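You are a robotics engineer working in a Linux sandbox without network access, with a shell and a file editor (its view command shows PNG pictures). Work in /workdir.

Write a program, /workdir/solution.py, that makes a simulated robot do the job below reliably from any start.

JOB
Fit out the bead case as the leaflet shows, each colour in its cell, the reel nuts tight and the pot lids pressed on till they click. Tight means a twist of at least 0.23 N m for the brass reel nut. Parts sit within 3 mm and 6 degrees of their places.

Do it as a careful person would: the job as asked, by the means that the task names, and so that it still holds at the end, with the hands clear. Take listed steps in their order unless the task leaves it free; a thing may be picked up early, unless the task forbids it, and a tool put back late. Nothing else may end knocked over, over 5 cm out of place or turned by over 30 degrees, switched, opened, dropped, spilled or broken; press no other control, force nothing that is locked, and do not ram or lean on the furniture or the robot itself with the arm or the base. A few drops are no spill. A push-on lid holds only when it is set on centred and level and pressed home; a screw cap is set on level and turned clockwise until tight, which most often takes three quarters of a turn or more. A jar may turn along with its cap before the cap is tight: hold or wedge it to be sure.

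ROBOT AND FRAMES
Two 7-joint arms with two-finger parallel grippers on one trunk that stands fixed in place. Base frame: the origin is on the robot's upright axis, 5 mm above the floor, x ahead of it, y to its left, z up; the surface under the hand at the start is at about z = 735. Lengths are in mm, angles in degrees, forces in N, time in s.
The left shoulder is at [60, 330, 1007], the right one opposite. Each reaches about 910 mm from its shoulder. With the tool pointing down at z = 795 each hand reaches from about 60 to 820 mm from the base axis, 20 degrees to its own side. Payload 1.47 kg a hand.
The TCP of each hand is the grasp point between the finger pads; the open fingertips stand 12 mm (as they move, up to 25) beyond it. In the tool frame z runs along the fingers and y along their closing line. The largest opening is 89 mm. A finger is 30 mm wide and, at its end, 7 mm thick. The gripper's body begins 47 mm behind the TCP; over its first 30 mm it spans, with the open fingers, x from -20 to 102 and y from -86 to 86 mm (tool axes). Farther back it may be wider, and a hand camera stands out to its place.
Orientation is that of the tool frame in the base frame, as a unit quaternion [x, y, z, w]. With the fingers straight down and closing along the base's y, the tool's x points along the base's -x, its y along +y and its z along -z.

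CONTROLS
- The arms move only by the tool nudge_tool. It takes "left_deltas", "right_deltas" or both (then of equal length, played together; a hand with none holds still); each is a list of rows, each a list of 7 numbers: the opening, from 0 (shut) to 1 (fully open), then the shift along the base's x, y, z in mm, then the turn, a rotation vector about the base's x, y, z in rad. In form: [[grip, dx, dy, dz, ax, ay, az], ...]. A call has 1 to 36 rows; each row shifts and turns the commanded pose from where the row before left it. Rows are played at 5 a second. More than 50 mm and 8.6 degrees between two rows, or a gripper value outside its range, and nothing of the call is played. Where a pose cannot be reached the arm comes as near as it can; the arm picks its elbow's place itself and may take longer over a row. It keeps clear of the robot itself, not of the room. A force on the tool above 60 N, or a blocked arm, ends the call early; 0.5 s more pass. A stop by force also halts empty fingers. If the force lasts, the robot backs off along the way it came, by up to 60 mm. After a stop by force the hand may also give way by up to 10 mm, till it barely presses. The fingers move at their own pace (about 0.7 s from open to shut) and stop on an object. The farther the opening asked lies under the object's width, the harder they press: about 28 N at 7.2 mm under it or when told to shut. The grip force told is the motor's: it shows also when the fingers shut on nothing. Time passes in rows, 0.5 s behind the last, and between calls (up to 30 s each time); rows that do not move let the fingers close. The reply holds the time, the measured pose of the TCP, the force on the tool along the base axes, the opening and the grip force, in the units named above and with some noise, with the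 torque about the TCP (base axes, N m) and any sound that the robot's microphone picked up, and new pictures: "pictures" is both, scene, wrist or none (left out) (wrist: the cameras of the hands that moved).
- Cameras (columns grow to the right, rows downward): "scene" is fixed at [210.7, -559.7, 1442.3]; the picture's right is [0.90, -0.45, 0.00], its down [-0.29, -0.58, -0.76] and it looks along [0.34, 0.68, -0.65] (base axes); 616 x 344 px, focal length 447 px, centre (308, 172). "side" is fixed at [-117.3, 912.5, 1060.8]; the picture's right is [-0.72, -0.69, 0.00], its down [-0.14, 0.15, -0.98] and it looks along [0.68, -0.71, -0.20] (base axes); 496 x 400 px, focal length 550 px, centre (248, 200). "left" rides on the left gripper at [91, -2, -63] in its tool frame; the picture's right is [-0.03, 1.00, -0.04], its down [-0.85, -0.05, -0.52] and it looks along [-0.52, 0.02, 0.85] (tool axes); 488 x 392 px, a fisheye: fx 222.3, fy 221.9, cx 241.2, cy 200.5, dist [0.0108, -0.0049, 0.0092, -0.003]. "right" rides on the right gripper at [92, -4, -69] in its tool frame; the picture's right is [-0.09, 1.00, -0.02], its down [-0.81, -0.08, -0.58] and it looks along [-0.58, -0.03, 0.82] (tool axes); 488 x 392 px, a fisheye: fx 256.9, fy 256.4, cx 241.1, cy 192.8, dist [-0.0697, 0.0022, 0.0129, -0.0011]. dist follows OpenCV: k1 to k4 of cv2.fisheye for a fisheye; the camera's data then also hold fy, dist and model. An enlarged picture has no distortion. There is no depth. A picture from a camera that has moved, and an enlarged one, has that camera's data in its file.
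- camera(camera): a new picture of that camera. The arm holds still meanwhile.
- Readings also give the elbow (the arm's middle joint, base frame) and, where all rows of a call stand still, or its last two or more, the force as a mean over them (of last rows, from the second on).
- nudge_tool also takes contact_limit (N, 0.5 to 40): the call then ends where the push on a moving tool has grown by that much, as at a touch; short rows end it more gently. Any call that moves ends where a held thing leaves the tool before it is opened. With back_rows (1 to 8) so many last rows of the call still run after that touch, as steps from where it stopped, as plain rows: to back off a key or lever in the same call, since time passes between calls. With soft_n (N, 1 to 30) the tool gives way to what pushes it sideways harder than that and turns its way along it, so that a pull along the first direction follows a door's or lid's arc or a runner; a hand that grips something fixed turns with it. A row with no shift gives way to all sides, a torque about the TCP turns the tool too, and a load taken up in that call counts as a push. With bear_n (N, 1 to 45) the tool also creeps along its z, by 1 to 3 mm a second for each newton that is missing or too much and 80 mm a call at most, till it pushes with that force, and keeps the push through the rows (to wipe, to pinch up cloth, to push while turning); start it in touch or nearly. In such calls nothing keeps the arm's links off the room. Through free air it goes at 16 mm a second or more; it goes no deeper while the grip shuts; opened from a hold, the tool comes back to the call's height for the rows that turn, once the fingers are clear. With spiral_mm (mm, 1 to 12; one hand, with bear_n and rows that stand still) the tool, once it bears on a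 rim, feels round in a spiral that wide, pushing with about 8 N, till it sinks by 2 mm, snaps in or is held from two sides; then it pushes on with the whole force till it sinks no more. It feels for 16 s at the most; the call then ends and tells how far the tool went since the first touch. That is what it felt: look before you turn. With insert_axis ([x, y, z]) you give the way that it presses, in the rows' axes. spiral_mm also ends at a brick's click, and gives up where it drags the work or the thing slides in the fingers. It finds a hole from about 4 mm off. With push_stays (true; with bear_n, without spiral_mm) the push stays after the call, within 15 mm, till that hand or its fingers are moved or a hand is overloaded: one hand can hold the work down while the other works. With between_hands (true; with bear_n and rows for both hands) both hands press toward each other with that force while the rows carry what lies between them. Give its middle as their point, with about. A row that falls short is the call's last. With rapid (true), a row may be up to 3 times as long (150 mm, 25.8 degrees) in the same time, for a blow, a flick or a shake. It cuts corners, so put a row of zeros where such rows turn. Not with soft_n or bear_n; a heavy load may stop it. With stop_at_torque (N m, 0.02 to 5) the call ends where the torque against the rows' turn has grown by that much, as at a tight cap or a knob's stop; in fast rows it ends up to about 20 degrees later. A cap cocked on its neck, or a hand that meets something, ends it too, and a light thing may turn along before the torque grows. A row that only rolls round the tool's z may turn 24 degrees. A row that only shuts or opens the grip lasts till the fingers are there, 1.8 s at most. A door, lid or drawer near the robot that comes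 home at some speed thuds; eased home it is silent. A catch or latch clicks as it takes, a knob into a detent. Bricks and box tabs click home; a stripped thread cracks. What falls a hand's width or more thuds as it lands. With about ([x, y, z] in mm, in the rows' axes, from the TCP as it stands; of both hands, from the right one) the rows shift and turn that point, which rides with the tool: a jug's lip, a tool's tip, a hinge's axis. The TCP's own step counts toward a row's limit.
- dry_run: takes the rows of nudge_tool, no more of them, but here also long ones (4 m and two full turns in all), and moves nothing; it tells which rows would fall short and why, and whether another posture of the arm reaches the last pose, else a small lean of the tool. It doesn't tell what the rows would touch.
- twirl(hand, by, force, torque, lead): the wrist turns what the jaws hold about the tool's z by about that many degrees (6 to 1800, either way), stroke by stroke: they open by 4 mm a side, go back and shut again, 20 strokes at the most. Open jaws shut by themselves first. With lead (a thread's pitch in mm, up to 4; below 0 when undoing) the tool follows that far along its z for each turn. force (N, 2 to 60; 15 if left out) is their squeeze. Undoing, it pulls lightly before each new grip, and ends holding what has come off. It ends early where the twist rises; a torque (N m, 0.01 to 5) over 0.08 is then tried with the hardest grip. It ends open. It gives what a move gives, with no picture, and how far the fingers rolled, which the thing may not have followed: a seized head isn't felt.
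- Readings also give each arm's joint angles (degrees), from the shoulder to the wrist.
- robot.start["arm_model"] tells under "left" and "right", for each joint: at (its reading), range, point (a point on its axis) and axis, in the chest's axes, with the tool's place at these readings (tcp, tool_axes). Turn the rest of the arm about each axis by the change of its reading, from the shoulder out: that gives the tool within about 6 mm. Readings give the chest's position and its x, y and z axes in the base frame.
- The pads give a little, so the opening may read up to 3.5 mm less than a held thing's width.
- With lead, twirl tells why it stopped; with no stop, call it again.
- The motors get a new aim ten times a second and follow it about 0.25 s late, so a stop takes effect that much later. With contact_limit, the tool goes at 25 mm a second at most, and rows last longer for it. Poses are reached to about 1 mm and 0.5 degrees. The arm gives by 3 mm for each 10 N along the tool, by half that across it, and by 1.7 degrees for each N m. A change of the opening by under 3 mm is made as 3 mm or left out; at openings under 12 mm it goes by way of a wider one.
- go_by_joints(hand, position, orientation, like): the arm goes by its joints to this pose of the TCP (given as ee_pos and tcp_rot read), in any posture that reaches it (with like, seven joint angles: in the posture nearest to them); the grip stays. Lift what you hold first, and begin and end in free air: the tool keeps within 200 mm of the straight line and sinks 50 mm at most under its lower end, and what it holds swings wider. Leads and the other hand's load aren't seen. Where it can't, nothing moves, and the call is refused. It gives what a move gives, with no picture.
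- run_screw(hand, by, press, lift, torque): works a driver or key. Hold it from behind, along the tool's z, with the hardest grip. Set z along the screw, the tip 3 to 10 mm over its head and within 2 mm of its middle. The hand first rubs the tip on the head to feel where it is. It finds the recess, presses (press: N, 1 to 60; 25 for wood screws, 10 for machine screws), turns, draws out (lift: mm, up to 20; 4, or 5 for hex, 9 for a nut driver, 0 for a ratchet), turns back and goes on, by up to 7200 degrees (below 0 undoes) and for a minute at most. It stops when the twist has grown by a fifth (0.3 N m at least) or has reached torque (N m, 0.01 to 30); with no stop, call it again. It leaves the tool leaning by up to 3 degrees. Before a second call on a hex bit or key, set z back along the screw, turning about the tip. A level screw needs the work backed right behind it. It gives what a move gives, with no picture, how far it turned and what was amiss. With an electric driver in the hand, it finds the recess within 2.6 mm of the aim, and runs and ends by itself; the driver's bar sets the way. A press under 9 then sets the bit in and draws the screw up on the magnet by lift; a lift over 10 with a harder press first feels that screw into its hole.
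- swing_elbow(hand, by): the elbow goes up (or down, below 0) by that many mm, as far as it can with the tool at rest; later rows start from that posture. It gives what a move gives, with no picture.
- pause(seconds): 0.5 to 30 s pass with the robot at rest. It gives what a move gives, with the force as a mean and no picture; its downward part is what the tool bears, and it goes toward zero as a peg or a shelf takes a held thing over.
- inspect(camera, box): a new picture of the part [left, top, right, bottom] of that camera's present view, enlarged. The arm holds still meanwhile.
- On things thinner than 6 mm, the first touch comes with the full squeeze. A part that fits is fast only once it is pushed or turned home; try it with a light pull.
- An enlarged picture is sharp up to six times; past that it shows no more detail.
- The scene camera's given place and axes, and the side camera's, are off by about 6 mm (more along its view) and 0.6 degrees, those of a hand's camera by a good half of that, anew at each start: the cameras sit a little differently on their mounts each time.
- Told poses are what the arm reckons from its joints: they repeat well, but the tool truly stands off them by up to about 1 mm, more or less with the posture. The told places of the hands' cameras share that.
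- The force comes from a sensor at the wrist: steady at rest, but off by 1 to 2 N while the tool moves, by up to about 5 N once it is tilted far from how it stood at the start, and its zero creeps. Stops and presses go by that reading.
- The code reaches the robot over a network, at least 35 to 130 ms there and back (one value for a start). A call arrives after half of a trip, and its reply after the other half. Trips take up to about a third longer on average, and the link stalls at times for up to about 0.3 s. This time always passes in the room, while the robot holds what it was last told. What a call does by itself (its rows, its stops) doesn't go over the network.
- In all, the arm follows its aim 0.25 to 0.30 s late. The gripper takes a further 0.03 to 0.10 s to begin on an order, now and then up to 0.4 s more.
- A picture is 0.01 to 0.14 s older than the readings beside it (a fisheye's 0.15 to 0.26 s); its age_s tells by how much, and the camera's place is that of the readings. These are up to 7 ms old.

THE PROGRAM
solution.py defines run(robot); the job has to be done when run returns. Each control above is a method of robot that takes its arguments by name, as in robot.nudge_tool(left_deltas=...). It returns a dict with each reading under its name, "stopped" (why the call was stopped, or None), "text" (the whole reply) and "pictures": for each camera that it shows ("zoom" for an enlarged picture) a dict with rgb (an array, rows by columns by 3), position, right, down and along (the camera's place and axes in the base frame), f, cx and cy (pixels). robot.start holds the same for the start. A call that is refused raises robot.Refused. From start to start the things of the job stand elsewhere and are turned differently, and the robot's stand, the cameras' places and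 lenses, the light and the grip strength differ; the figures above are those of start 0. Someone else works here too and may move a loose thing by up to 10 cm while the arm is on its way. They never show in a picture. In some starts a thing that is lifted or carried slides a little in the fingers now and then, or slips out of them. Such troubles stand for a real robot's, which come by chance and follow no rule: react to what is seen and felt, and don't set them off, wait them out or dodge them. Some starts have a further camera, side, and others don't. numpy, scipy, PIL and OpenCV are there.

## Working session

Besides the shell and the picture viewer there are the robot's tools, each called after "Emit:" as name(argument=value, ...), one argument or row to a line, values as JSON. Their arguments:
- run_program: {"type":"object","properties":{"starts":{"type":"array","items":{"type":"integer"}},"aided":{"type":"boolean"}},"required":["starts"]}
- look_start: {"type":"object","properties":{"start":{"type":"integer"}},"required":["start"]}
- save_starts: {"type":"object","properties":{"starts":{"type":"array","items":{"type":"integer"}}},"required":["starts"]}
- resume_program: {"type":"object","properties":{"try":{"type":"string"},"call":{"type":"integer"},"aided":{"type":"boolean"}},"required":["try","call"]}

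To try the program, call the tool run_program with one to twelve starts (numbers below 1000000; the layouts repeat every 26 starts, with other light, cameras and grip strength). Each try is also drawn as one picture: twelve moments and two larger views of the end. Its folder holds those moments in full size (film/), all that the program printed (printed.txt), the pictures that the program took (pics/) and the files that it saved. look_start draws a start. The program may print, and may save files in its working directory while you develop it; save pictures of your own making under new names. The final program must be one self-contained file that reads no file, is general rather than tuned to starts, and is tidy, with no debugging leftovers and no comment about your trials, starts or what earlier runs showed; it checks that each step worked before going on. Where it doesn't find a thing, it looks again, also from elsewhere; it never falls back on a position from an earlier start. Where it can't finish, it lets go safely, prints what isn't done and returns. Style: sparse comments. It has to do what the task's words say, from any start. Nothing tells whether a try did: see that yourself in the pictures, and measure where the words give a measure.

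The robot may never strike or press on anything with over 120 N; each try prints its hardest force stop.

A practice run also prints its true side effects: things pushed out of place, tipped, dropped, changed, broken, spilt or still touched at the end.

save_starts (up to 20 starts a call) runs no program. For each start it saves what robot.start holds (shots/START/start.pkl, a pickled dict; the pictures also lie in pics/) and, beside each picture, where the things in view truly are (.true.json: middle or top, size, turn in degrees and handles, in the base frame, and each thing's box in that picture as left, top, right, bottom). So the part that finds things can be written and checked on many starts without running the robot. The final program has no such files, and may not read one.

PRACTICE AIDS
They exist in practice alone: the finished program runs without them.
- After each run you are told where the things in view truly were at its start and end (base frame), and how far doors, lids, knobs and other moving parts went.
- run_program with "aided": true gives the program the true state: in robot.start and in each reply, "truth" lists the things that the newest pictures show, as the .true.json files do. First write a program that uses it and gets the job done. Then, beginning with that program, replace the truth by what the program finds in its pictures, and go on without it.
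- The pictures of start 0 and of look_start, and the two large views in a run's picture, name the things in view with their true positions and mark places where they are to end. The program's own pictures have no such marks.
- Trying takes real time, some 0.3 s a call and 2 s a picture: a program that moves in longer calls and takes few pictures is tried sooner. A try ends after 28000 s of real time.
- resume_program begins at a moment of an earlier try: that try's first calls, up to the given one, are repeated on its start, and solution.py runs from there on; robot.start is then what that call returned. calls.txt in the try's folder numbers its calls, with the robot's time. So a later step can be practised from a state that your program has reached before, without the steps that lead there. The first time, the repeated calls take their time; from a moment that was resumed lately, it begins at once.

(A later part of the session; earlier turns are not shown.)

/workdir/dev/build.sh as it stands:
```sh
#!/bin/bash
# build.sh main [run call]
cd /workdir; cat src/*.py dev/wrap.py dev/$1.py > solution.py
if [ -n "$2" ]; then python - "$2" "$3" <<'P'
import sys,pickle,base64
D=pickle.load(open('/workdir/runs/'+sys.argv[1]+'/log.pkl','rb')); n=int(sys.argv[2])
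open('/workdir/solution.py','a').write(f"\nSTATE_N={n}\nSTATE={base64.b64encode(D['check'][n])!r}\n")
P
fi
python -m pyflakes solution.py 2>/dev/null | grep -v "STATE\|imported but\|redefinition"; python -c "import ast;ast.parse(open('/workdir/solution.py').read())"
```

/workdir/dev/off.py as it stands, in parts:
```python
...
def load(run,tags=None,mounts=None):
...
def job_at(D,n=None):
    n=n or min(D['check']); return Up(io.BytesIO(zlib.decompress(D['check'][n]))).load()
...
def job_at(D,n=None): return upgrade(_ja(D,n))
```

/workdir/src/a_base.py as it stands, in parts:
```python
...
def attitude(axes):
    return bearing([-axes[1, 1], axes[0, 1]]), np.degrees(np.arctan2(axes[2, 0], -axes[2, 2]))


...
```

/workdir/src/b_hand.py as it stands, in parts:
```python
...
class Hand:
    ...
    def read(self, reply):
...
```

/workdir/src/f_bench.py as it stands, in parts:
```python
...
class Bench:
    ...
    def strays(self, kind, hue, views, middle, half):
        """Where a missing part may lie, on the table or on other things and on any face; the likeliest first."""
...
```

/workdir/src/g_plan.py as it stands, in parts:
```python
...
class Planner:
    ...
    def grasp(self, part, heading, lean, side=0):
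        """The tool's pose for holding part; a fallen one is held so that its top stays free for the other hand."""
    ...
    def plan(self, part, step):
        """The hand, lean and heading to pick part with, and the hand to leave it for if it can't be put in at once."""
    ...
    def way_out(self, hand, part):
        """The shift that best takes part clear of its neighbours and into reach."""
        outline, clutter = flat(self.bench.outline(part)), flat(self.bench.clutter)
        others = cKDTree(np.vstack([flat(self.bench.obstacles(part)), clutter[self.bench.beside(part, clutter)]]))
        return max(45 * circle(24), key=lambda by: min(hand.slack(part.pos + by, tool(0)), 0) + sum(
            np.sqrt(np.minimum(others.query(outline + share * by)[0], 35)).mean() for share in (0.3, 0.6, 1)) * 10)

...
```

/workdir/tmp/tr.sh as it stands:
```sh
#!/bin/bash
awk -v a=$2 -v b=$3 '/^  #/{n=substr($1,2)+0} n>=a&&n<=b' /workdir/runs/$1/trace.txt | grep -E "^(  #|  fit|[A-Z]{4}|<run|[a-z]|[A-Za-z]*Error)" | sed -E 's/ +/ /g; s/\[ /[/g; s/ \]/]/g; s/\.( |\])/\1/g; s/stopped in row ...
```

Emit:
resume_program(
  try="033_start81",
  call=138,
  aided=true,
)

```text
start 81: the program ran to its end; ended at 401 s after 86 calls; force stops 0; side effects: none; picture: runs/034_start81/film.png
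truly, at the start (base frame, mm): oak bead case middle [527.0, -192.0, 760.0], turned -118.0 degrees; long divider middle [666.0, -218.0, 748.0], turned -105.0 degrees; short divider middle [605.0, -393.0, 753.0], turned 157.0 degrees; short divider middle [588.0, -432.0, 753.0], turned 157.0 degrees; short divider middle [572.0, -471.0, 753.0], turned 157.0 degrees; purple bead pot middle [702.0, 192.0, 760.0], turned 3.0 degrees; green bead pot middle [733.0, -26.0, 760.0], turned 135.0 degrees; yellow bead pot middle [528.0, -549.0, 760.0], turned -104.0 degrees; orange bead pot middle [632.0, 94.0, 760.0], turned 57.0 degrees; red bead pot middle [382.0, -454.0, 760.0], turned -133.0 degrees; blue bead pot middle [709.0, 60.0, 760.0], turned -139.0 degrees; teal cord reel middle [500.0, 106.0, 750.0], turned 41.0 degrees; pink cord reel middle [489.0, 6.0, 750.0], turned -77.0 degrees; white pot lid middle [595.0, 195.0, 738.0], turned -126.0 degrees; white pot lid middle [367.0, -157.0, 738.0], turned 86.0 degrees; white pot lid middle [431.0, 247.0, 738.0], turned 34.0 degrees
truly, at the end (base frame, mm): oak bead case middle [525.0, -192.0, 760.0], turned -118.0 degrees; long divider middle [525.0, -192.0, 755.0], turned -118.0 degrees; short divider middle [605.0, -393.0, 753.0], turned 157.0 degrees; short divider middle [588.0, -432.0, 753.0], turned 157.0 degrees; short divider middle [572.0, -471.0, 753.0], turned 157.0 degrees; purple bead pot middle [702.0, 192.0, 760.0], turned 3.0 degrees; green bead pot middle [733.0, -26.0, 760.0], turned 135.0 degrees; yellow bead pot middle [528.0, -549.0, 760.0], turned -104.0 degrees; orange bead pot middle [632.0, 94.0, 760.0], turned 57.0 degrees; red bead pot middle [382.0, -454.0, 760.0], turned -133.0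 degrees; blue bead pot middle [709.0, 60.0, 760.0], turned -139.0 degrees; teal cord reel middle [500.0, 106.0, 750.0], turned 41.0 degrees; pink cord reel middle [489.0, 6.0, 750.0], turned -77.0 degrees; white pot lid middle [595.0, 195.0, 738.0], turned -126.0 degrees; white pot lid middle [367.0, -157.0, 738.0], turned 86.0 degrees; white pot lid middle [431.0, 247.0, 738.0], turned 34.0 degrees
Setback: no long divider for this place is to be seen
next short divider 1
```

Emit:
resume_program(
  try="033_start88",
  call=348,
  aided=true,
)

```text
start 88: the program ran to its end; ended at 830 s after 108 calls; force stops 0; side effects: none; picture: runs/035_start88/film.png
truly, at the start (base frame, mm): oak bead case middle [602.0, 157.0, 767.0], turned -96.0 degrees; long divider middle [727.0, 201.0, 759.0], turned -82.0 degrees; short divider middle [706.0, -35.0, 759.0], turned 152.0 degrees; short divider middle [687.0, -71.0, 759.0], turned 152.0 degrees; short divider middle [667.0, -107.0, 759.0], turned 152.0 degrees; green bead pot middle [478.0, 47.0, 766.0], turned -40.0 degrees; red bead pot middle [868.0, -91.0, 766.0], turned -138.0 degrees; yellow bead pot middle [549.0, 439.0, 766.0], turned -70.0 degrees; orange bead pot middle [806.0, 267.0, 766.0], turned -142.0 degrees; blue bead pot middle [587.0, 547.0, 766.0], turned -87.0 degrees; purple bead pot middle [742.0, 406.0, 766.0], turned 107.0 degrees; teal cord reel middle [450.0, 353.0, 756.0], turned 20.0 degrees; pink cord reel middle [537.0, 325.0, 756.0], turned -19.0 degrees; white pot lid middle [456.0, 232.0, 745.0], turned -27.0 degrees; white pot lid middle [724.0, 541.0, 745.0], turned -143.0 degrees; white pot lid middle [388.0, 424.0, 745.0], turned -100.0 degrees
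truly, at the end (base frame, mm): oak bead case middle [602.0, 157.0, 767.0], turned -96.0 degrees; long divider middle [602.0, 157.0, 761.0], turned -96.0 degrees; short divider middle [608.0, 213.0, 761.0], turned 174.0 degrees; short divider middle [602.0, 158.0, 761.0], turned 174.0 degrees; short divider middle [596.0, 101.0, 761.0], turned 174.0 degrees; green bead pot middle [478.0, 47.0, 766.0], turned -40.0 degrees; red bead pot middle [868.0, -91.0, 766.0], turned -138.0 degrees; yellow bead pot middle [549.0, 439.0, 766.0], turned -70.0 degrees; orange bead pot middle [806.0, 267.0, 766.0], turned -142.0 degrees; blue bead pot middle [587.0, 547.0, 766.0], turned -87.0 degrees; purple bead pot middle [742.0, 406.0, 766.0], turned 107.0 degrees; teal cord reel middle [450.0, 353.0, 756.0], turned 20.0 degrees; pink cord reel middle [537.0, 325.0, 756.0], turned -19.0 degrees; white pot lid middle [456.0, 232.0, 745.0], turned -27.0 degrees; white pot lid middle [724.0, 541.0, 745.0], turned -143.0 degrees; white pot lid middle [388.0, 424.0, 745.0], turned -100.0 degrees
Setback: the fingers do not get at the short divider
next reel in back cell 4
```

Emit:
resume_program(
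  try="033_start87",
  call=141,
  aided=true,
)

```text
start 87: the program ran to its end; ended at 517 s after 129 calls; force stops 0; side effects: none; picture: runs/036_start87/film.png
truly, at the start (base frame, mm): oak bead case middle [523.0, -18.0, 771.0], turned -101.0 degrees; long divider middle [670.0, -46.0, 763.0], turned -80.0 degrees; short divider middle [623.0, -214.0, 763.0], turned -154.0 degrees; short divider middle [642.0, -254.0, 763.0], turned -154.0 degrees; short divider middle [662.0, -294.0, 763.0], turned -154.0 degrees; green bead pot middle [520.0, -264.0, 771.0], turned 80.0 degrees; red bead pot middle [484.0, 171.0, 771.0], turned -2.0 degrees; yellow bead pot middle [428.0, 54.0, 771.0], turned -171.0 degrees; purple bead pot middle [489.0, 295.0, 771.0], turned -5.0 degrees; orange bead pot middle [705.0, 395.0, 771.0], turned -126.0 degrees; blue bead pot middle [711.0, 174.0, 771.0], turned -105.0 degrees; teal cord reel middle [643.0, 252.0, 760.0], turned -29.0 degrees; pink cord reel middle [753.0, 303.0, 760.0], turned 19.0 degrees; white pot lid middle [463.0, -215.0, 748.0], turned 48.0 degrees; white pot lid middle [432.0, -305.0, 748.0], turned 20.0 degrees; white pot lid middle [383.0, 131.0, 748.0], turned 139.0 degrees
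truly, at the end (base frame, mm): oak bead case middle [523.0, -18.0, 771.0], turned -101.0 degrees; long divider middle [523.0, -18.0, 765.0], turned 79.0 degrees; short divider middle [623.0, -214.0, 763.0], turned -154.0 degrees; short divider middle [642.0, -254.0, 763.0], turned -154.0 degrees; short divider middle [662.0, -294.0, 763.0], turned -154.0 degrees; green bead pot middle [520.0, -264.0, 771.0], turned 80.0 degrees; red bead pot middle [484.0, 171.0, 771.0], turned -2.0 degrees; yellow bead pot middle [428.0, 54.0, 771.0], turned -171.0 degrees; purple bead pot middle [489.0, 295.0, 771.0], turned -5.0 degrees; orange bead pot middle [705.0, 395.0, 771.0], turned -126.0 degrees; blue bead pot middle [711.0, 174.0, 771.0], turned -105.0 degrees; teal cord reel middle [643.0, 252.0, 760.0], turned -29.0 degrees; pink cord reel middle [753.0, 303.0, 760.0], turned 19.0 degrees; white pot lid middle [463.0, -215.0, 748.0], turned 48.0 degrees; white pot lid middle [432.0, -305.0, 748.0], turned 20.0 degrees; white pot lid middle [383.0, 131.0, 748.0], turned 139.0 degrees
Setback: the fingers do not get at the long divider
next short divider 1
```

Emit:
resume_program(
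  try="033_start85",
  call=1163,
  aided=true,
)

```text
start 85: the program ran to its end; ended at 1750 s after 59 calls; force stops 0; side effects: none; picture: runs/037_start85/film.png
truly, at the start (base frame, mm): oak bead case middle [611.0, -85.0, 761.0], turned -104.0 degrees; long divider middle [754.0, -4.0, 753.0], turned -93.0 degrees; short divider middle [769.0, -169.0, 753.0], turned 173.0 degrees; short divider middle [764.0, -209.0, 753.0], turned 173.0 degrees; short divider middle [759.0, -249.0, 753.0], turned 173.0 degrees; red bead pot middle [626.0, 321.0, 760.0], turned -11.0 degrees; purple bead pot middle [717.0, -345.0, 760.0], turned 173.0 degrees; yellow bead pot middle [554.0, 211.0, 760.0], turned 64.0 degrees; orange bead pot middle [493.0, 154.0, 760.0], turned 140.0 degrees; green bead pot middle [784.0, 149.0, 760.0], turned -35.0 degrees; blue bead pot middle [819.0, 214.0, 760.0], turned -106.0 degrees; teal cord reel middle [476.0, -54.0, 751.0], turned -2.0 degrees; pink cord reel middle [725.0, 153.0, 751.0], turned 95.0 degrees; white pot lid middle [554.0, 311.0, 740.0], turned -118.0 degrees; white pot lid middle [467.0, 337.0, 740.0], turned 79.0 degrees; white pot lid middle [450.0, -272.0, 740.0], turned 125.0 degrees
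truly, at the end (base frame, mm): oak bead case middle [610.0, -84.0, 761.0], turned -104.0 degrees; long divider middle [610.0, -85.0, 755.0], turned -104.0 degrees; short divider middle [624.0, -30.0, 755.0], turned 166.0 degrees; short divider middle [611.0, -85.0, 755.0], turned 166.0 degrees; short divider middle [596.0, -139.0, 755.0], turned 166.0 degrees; red bead pot middle [657.0, -12.0, 767.0], turned -94.0 degrees; purple bead pot middle [644.0, -66.0, 767.0], turned -144.0 degrees; yellow bead pot middle [632.0, -121.0, 767.0], turned 80.0 degrees; orange bead pot middle [603.0, 2.0, 767.0], turned 96.0 degrees; green bead pot middle [591.0, -52.0, 767.0], turned -78.0 degrees; blue bead pot middle [576.0, -107.0, 767.0], turned -148.0 degrees; teal cord reel middle [478.0, -325.0, 756.0], turned -180.0 degrees; pink cord reel middle [617.0, -172.0, 757.0], turned 64.0 degrees; white pot lid middle [554.0, 311.0, 740.0], turned -118.0 degrees; white pot lid middle [467.0, 337.0, 740.0], turned 79.0 degrees; white pot lid middle [450.0, -272.0, 740.0], turned 125.0 degrees
next lid in back cell 1
```

Emit:
resume_program(
  try="033_start83",
  call=1508,
  aided=true,
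)

```text
start 83: the program ran to its end; ended at 2312 s after 103 calls; force stops 0; side effects: none; picture: runs/038_start83/film.png
truly, at the start (base frame, mm): oak bead case middle [600.0, -57.0, 770.0], turned -99.0 degrees; long divider middle [711.0, -81.0, 763.0], turned -93.0 degrees; short divider middle [682.0, -241.0, 763.0], turned 173.0 degrees; short divider middle [677.0, -281.0, 763.0], turned -7.0 degrees; short divider middle [672.0, -321.0, 763.0], turned 173.0 degrees; orange bead pot middle [469.0, -106.0, 770.0], turned -13.0 degrees; purple bead pot middle [526.0, 99.0, 770.0], turned 104.0 degrees; yellow bead pot middle [423.0, 207.0, 770.0], turned 37.0 degrees; red bead pot middle [609.0, 258.0, 770.0], turned 173.0 degrees; blue bead pot middle [503.0, 269.0, 770.0], turned -109.0 degrees; green bead pot middle [789.0, 3.0, 770.0], turned -170.0 degrees; pink cord reel middle [481.0, -391.0, 760.0], turned 18.0 degrees; teal cord reel middle [485.0, 44.0, 760.0], turned -173.0 degrees; white pot lid middle [667.0, 143.0, 749.0], turned 10.0 degrees; white pot lid middle [656.0, 218.0, 749.0], turned 76.0 degrees; white pot lid middle [493.0, 167.0, 749.0], turned -44.0 degrees
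truly, at the end (base frame, mm): oak bead case middle [599.0, -56.0, 770.0], turned -100.0 degrees; long divider middle [599.0, -56.0, 765.0], turned -100.0 degrees; short divider middle [609.0, -1.0, 765.0], turned 170.0 degrees; short divider middle [599.0, -56.0, 765.0], turned -10.0 degrees; short divider middle [590.0, -111.0, 765.0], turned 170.0 degrees; orange bead pot middle [641.0, 22.0, 776.0], turned 8.0 degrees; purple bead pot middle [631.0, -34.0, 776.0], turned 170.0 degrees; yellow bead pot middle [621.0, -89.0, 776.0], turned 28.0 degrees; red bead pot middle [586.0, 32.0, 776.0], turned 135.0 degrees; blue bead pot middle [576.0, -24.0, 776.0], turned -99.0 degrees; green bead pot middle [567.0, -79.0, 776.0], turned 179.0 degrees; pink cord reel middle [558.0, -133.0, 767.0], turned 55.0 degrees; teal cord reel middle [613.0, -143.0, 767.0], turned 159.0 degrees; white pot lid middle [567.0, -79.0, 800.0], turned 114.0 degrees; white pot lid middle [641.0, 22.0, 800.0], turned 38.0 degrees; white pot lid middle [631.0, -34.0, 800.0], turned -54.0 degrees
next []
```

```bash
cd /workdir; cat > tmp/p.py <<'E'
exec(open('/workdir/dev/off.py').read())
D,V=load('033_start85',['look_over']); job=job_at(D,max(D['check'])); b=job.bench; st=job.steps[0]
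for k in range(3):
    S=V[len(V)-24*k-24:][:24]; t=time.time()
    R=b.strays('lid',None,S,np.array([540,-170,0.]),(280,300)); print(f'{time.time()-t:.0f}s',[(type(p).__name__,p.pos.round(),p.axes[:,2],round(p.share,2)) for p in R[:3]])
    try: w=job.planner.plan(R[0],st); print(w[0].name,w[1:], np.round(attitude(job.planner.grasp(R[0],w[2],w[1])[1])))
    except Exception as e: print(e, R and job.planner.way_out(job.hands[1],R[0]))
E
python tmp/p.py; grep -E "hand_over|hold_out" runs/038_start83/trace.txt | sed -E 's/ +/ /g; s/<do_step//g' | cut -c1-130; dev/build.sh m1
```

```text
24s [('Part', array([ 521., -151.,  754.]), array([-0.86,  0.22,  0.46]), np.float64(0.76)), ('Part', array([ 563., -164.,  763.]), array([-0.1 ,  0.47,  0.88]), np.float64(0.44))]
right [30, np.float64(136.2235547110553), <__main__.Hand object at 0x7f7ef121fd90>] [137. -21.]
25s [('Part', array([ 521., -151.,  754.]), array([-0.87,  0.21,  0.46]), np.float64(0.79)), ('Part', array([ 564., -161.,  762.]), array([-0.23, -0.19,  0.95]), np.float64(0.45)), ('Part', array([ 532., -459.,  755.]), array([0.04, 0.99, 0.1 ]), np.float64(0.47))]
right [30, np.float64(124.8400566001182), <__main__.Hand object at 0x7f7ef121fd90>] [137. -21.]
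24s [('Part', array([ 521., -151.,  755.]), array([-0.86,  0.21,  0.46]), np.float64(0.75)), ('Part', array([ 563., -162.,  763.]), array([-0.2 ,  0.02,  0.98]), np.float64(0.44))]
right [30, np.float64(124.82497928496313), <__main__.Hand object at 0x7f7ef121fd90>] [136. -20.]
 #1524 t2190 R rise<hold_out<hand_over [ 835.8 -467.1 999.4] [-15.2 29.9] F [-1.3 -0.5 -2.9] T 0.06 o 44.9 q [-25 32 -34 19]
 #1525 t2194 R go<hold_out<hand_over [ 438.4 -22.7 1015.1] [-73.2 30.1] F [-2.4 0.9 -3.1] T 0.17 o 44.9 q [ 13 45 -35 135]
 #1526 t2198 R point<hold_out<hand_over [ 438.1 -23.7 1015.3] [-73.5 -59.9] F [4.1 0.8 1.7] T 0.55 o 44.9 q [-13 28 63 59]
 #1527 t2201 L go<hand_over [ 343.7 287.6 1010. ] [16.6 0. ] F [-1.3 -0.5 0.2] T -0.03 o 70.0 q [-18 20 14 10]
 #1528 t2205 L point<hand_over [ 343.3 287.6 1009.8] [-70.3 87.1] F [-1.4 -1.3 0.6] T 0.23 o 70.0 q [ -6 -39 61 -53]
 #1529 t2206 L hand_over [ 343.4 287.6 1009.7] [-171.6 -171.6] F [-1.4 -1.3 0.5] T 0.23 o 70.0 q [ -5 -39 61 -53]
 #1530 t2208 L hand_over [ 407.3 76.5 1009.7] [ 174.1 -157.8] F [-1.3 -1.1 0.6] T 0.21 o 70.0 q [ 17 -10 108 -57]
 #1531 t2209 L hand_over [ 407. 76.5 1009.6] [ 87.1 -70.3] F [-1.5 -1.3 0.3] T 0.23 o 70.0 q [ 17 -10 108 -56]
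 #1532 t2210 L hand_over [ 416.3 46.7 1010.3] [ 87.1 -70.3] F [-1.5 -1.2 0.5] T 0.24 o 70.0 q [ 20 -7 114 -57]
 #1533 t2214 L feel<hand_over [ 423.7 19.4 1010.5] [ 87.1 -70.3] F [-1.4 -1.2 0.5] T 0.23 o 70.0 q [ 23 -4 119 -58]
 #1534 t2215 L rest<jaws<hand_over [ 423.8 19.7 1010.9] [19.7 -2.9] F [-1.5 -0.7 1.5] T 0.23 o 44.9 g 22.8 q [ 23 -4 119 -58]
 #1535 t2216 R rest<jaws<hand_over [ 438. -23.3 1015.4] [-73.5 -59.8] F [3.9 0.7 1.9] T 0.53 o 60.9 g 0.0 q [-13 28 63 59]
 #1536 t2217 R hand_over [ 449.1 -60.3 1037.7] [-73.5 -59.8] F [4.2 0.7 1.8] T 0.57 o 60.9 q [-16 25 60 60]
 #1537 t2219 L hand_over [ 366.1 211. 1010.1] [19.7 -2.9] F [-1.6 -1.4 0.7] T 0.26 o 44.9 q [ 0 -27 76 -51]
 #1538 t2223 L point<hand_over [ 366.9 211.3 1010.3] [17.2 -0.2] F [-1.3 -0.4 0.2] T -0.04 o 44.9 q [-13 28 16 22]
 #1539 t2226 R point<hand_over [ 448.8 -60.6 1037.9] [-73.4 -0. ] F [-0.1 0.8 -1.6] T 0.01 o 60.9 q [ -7 41 1 107]
```

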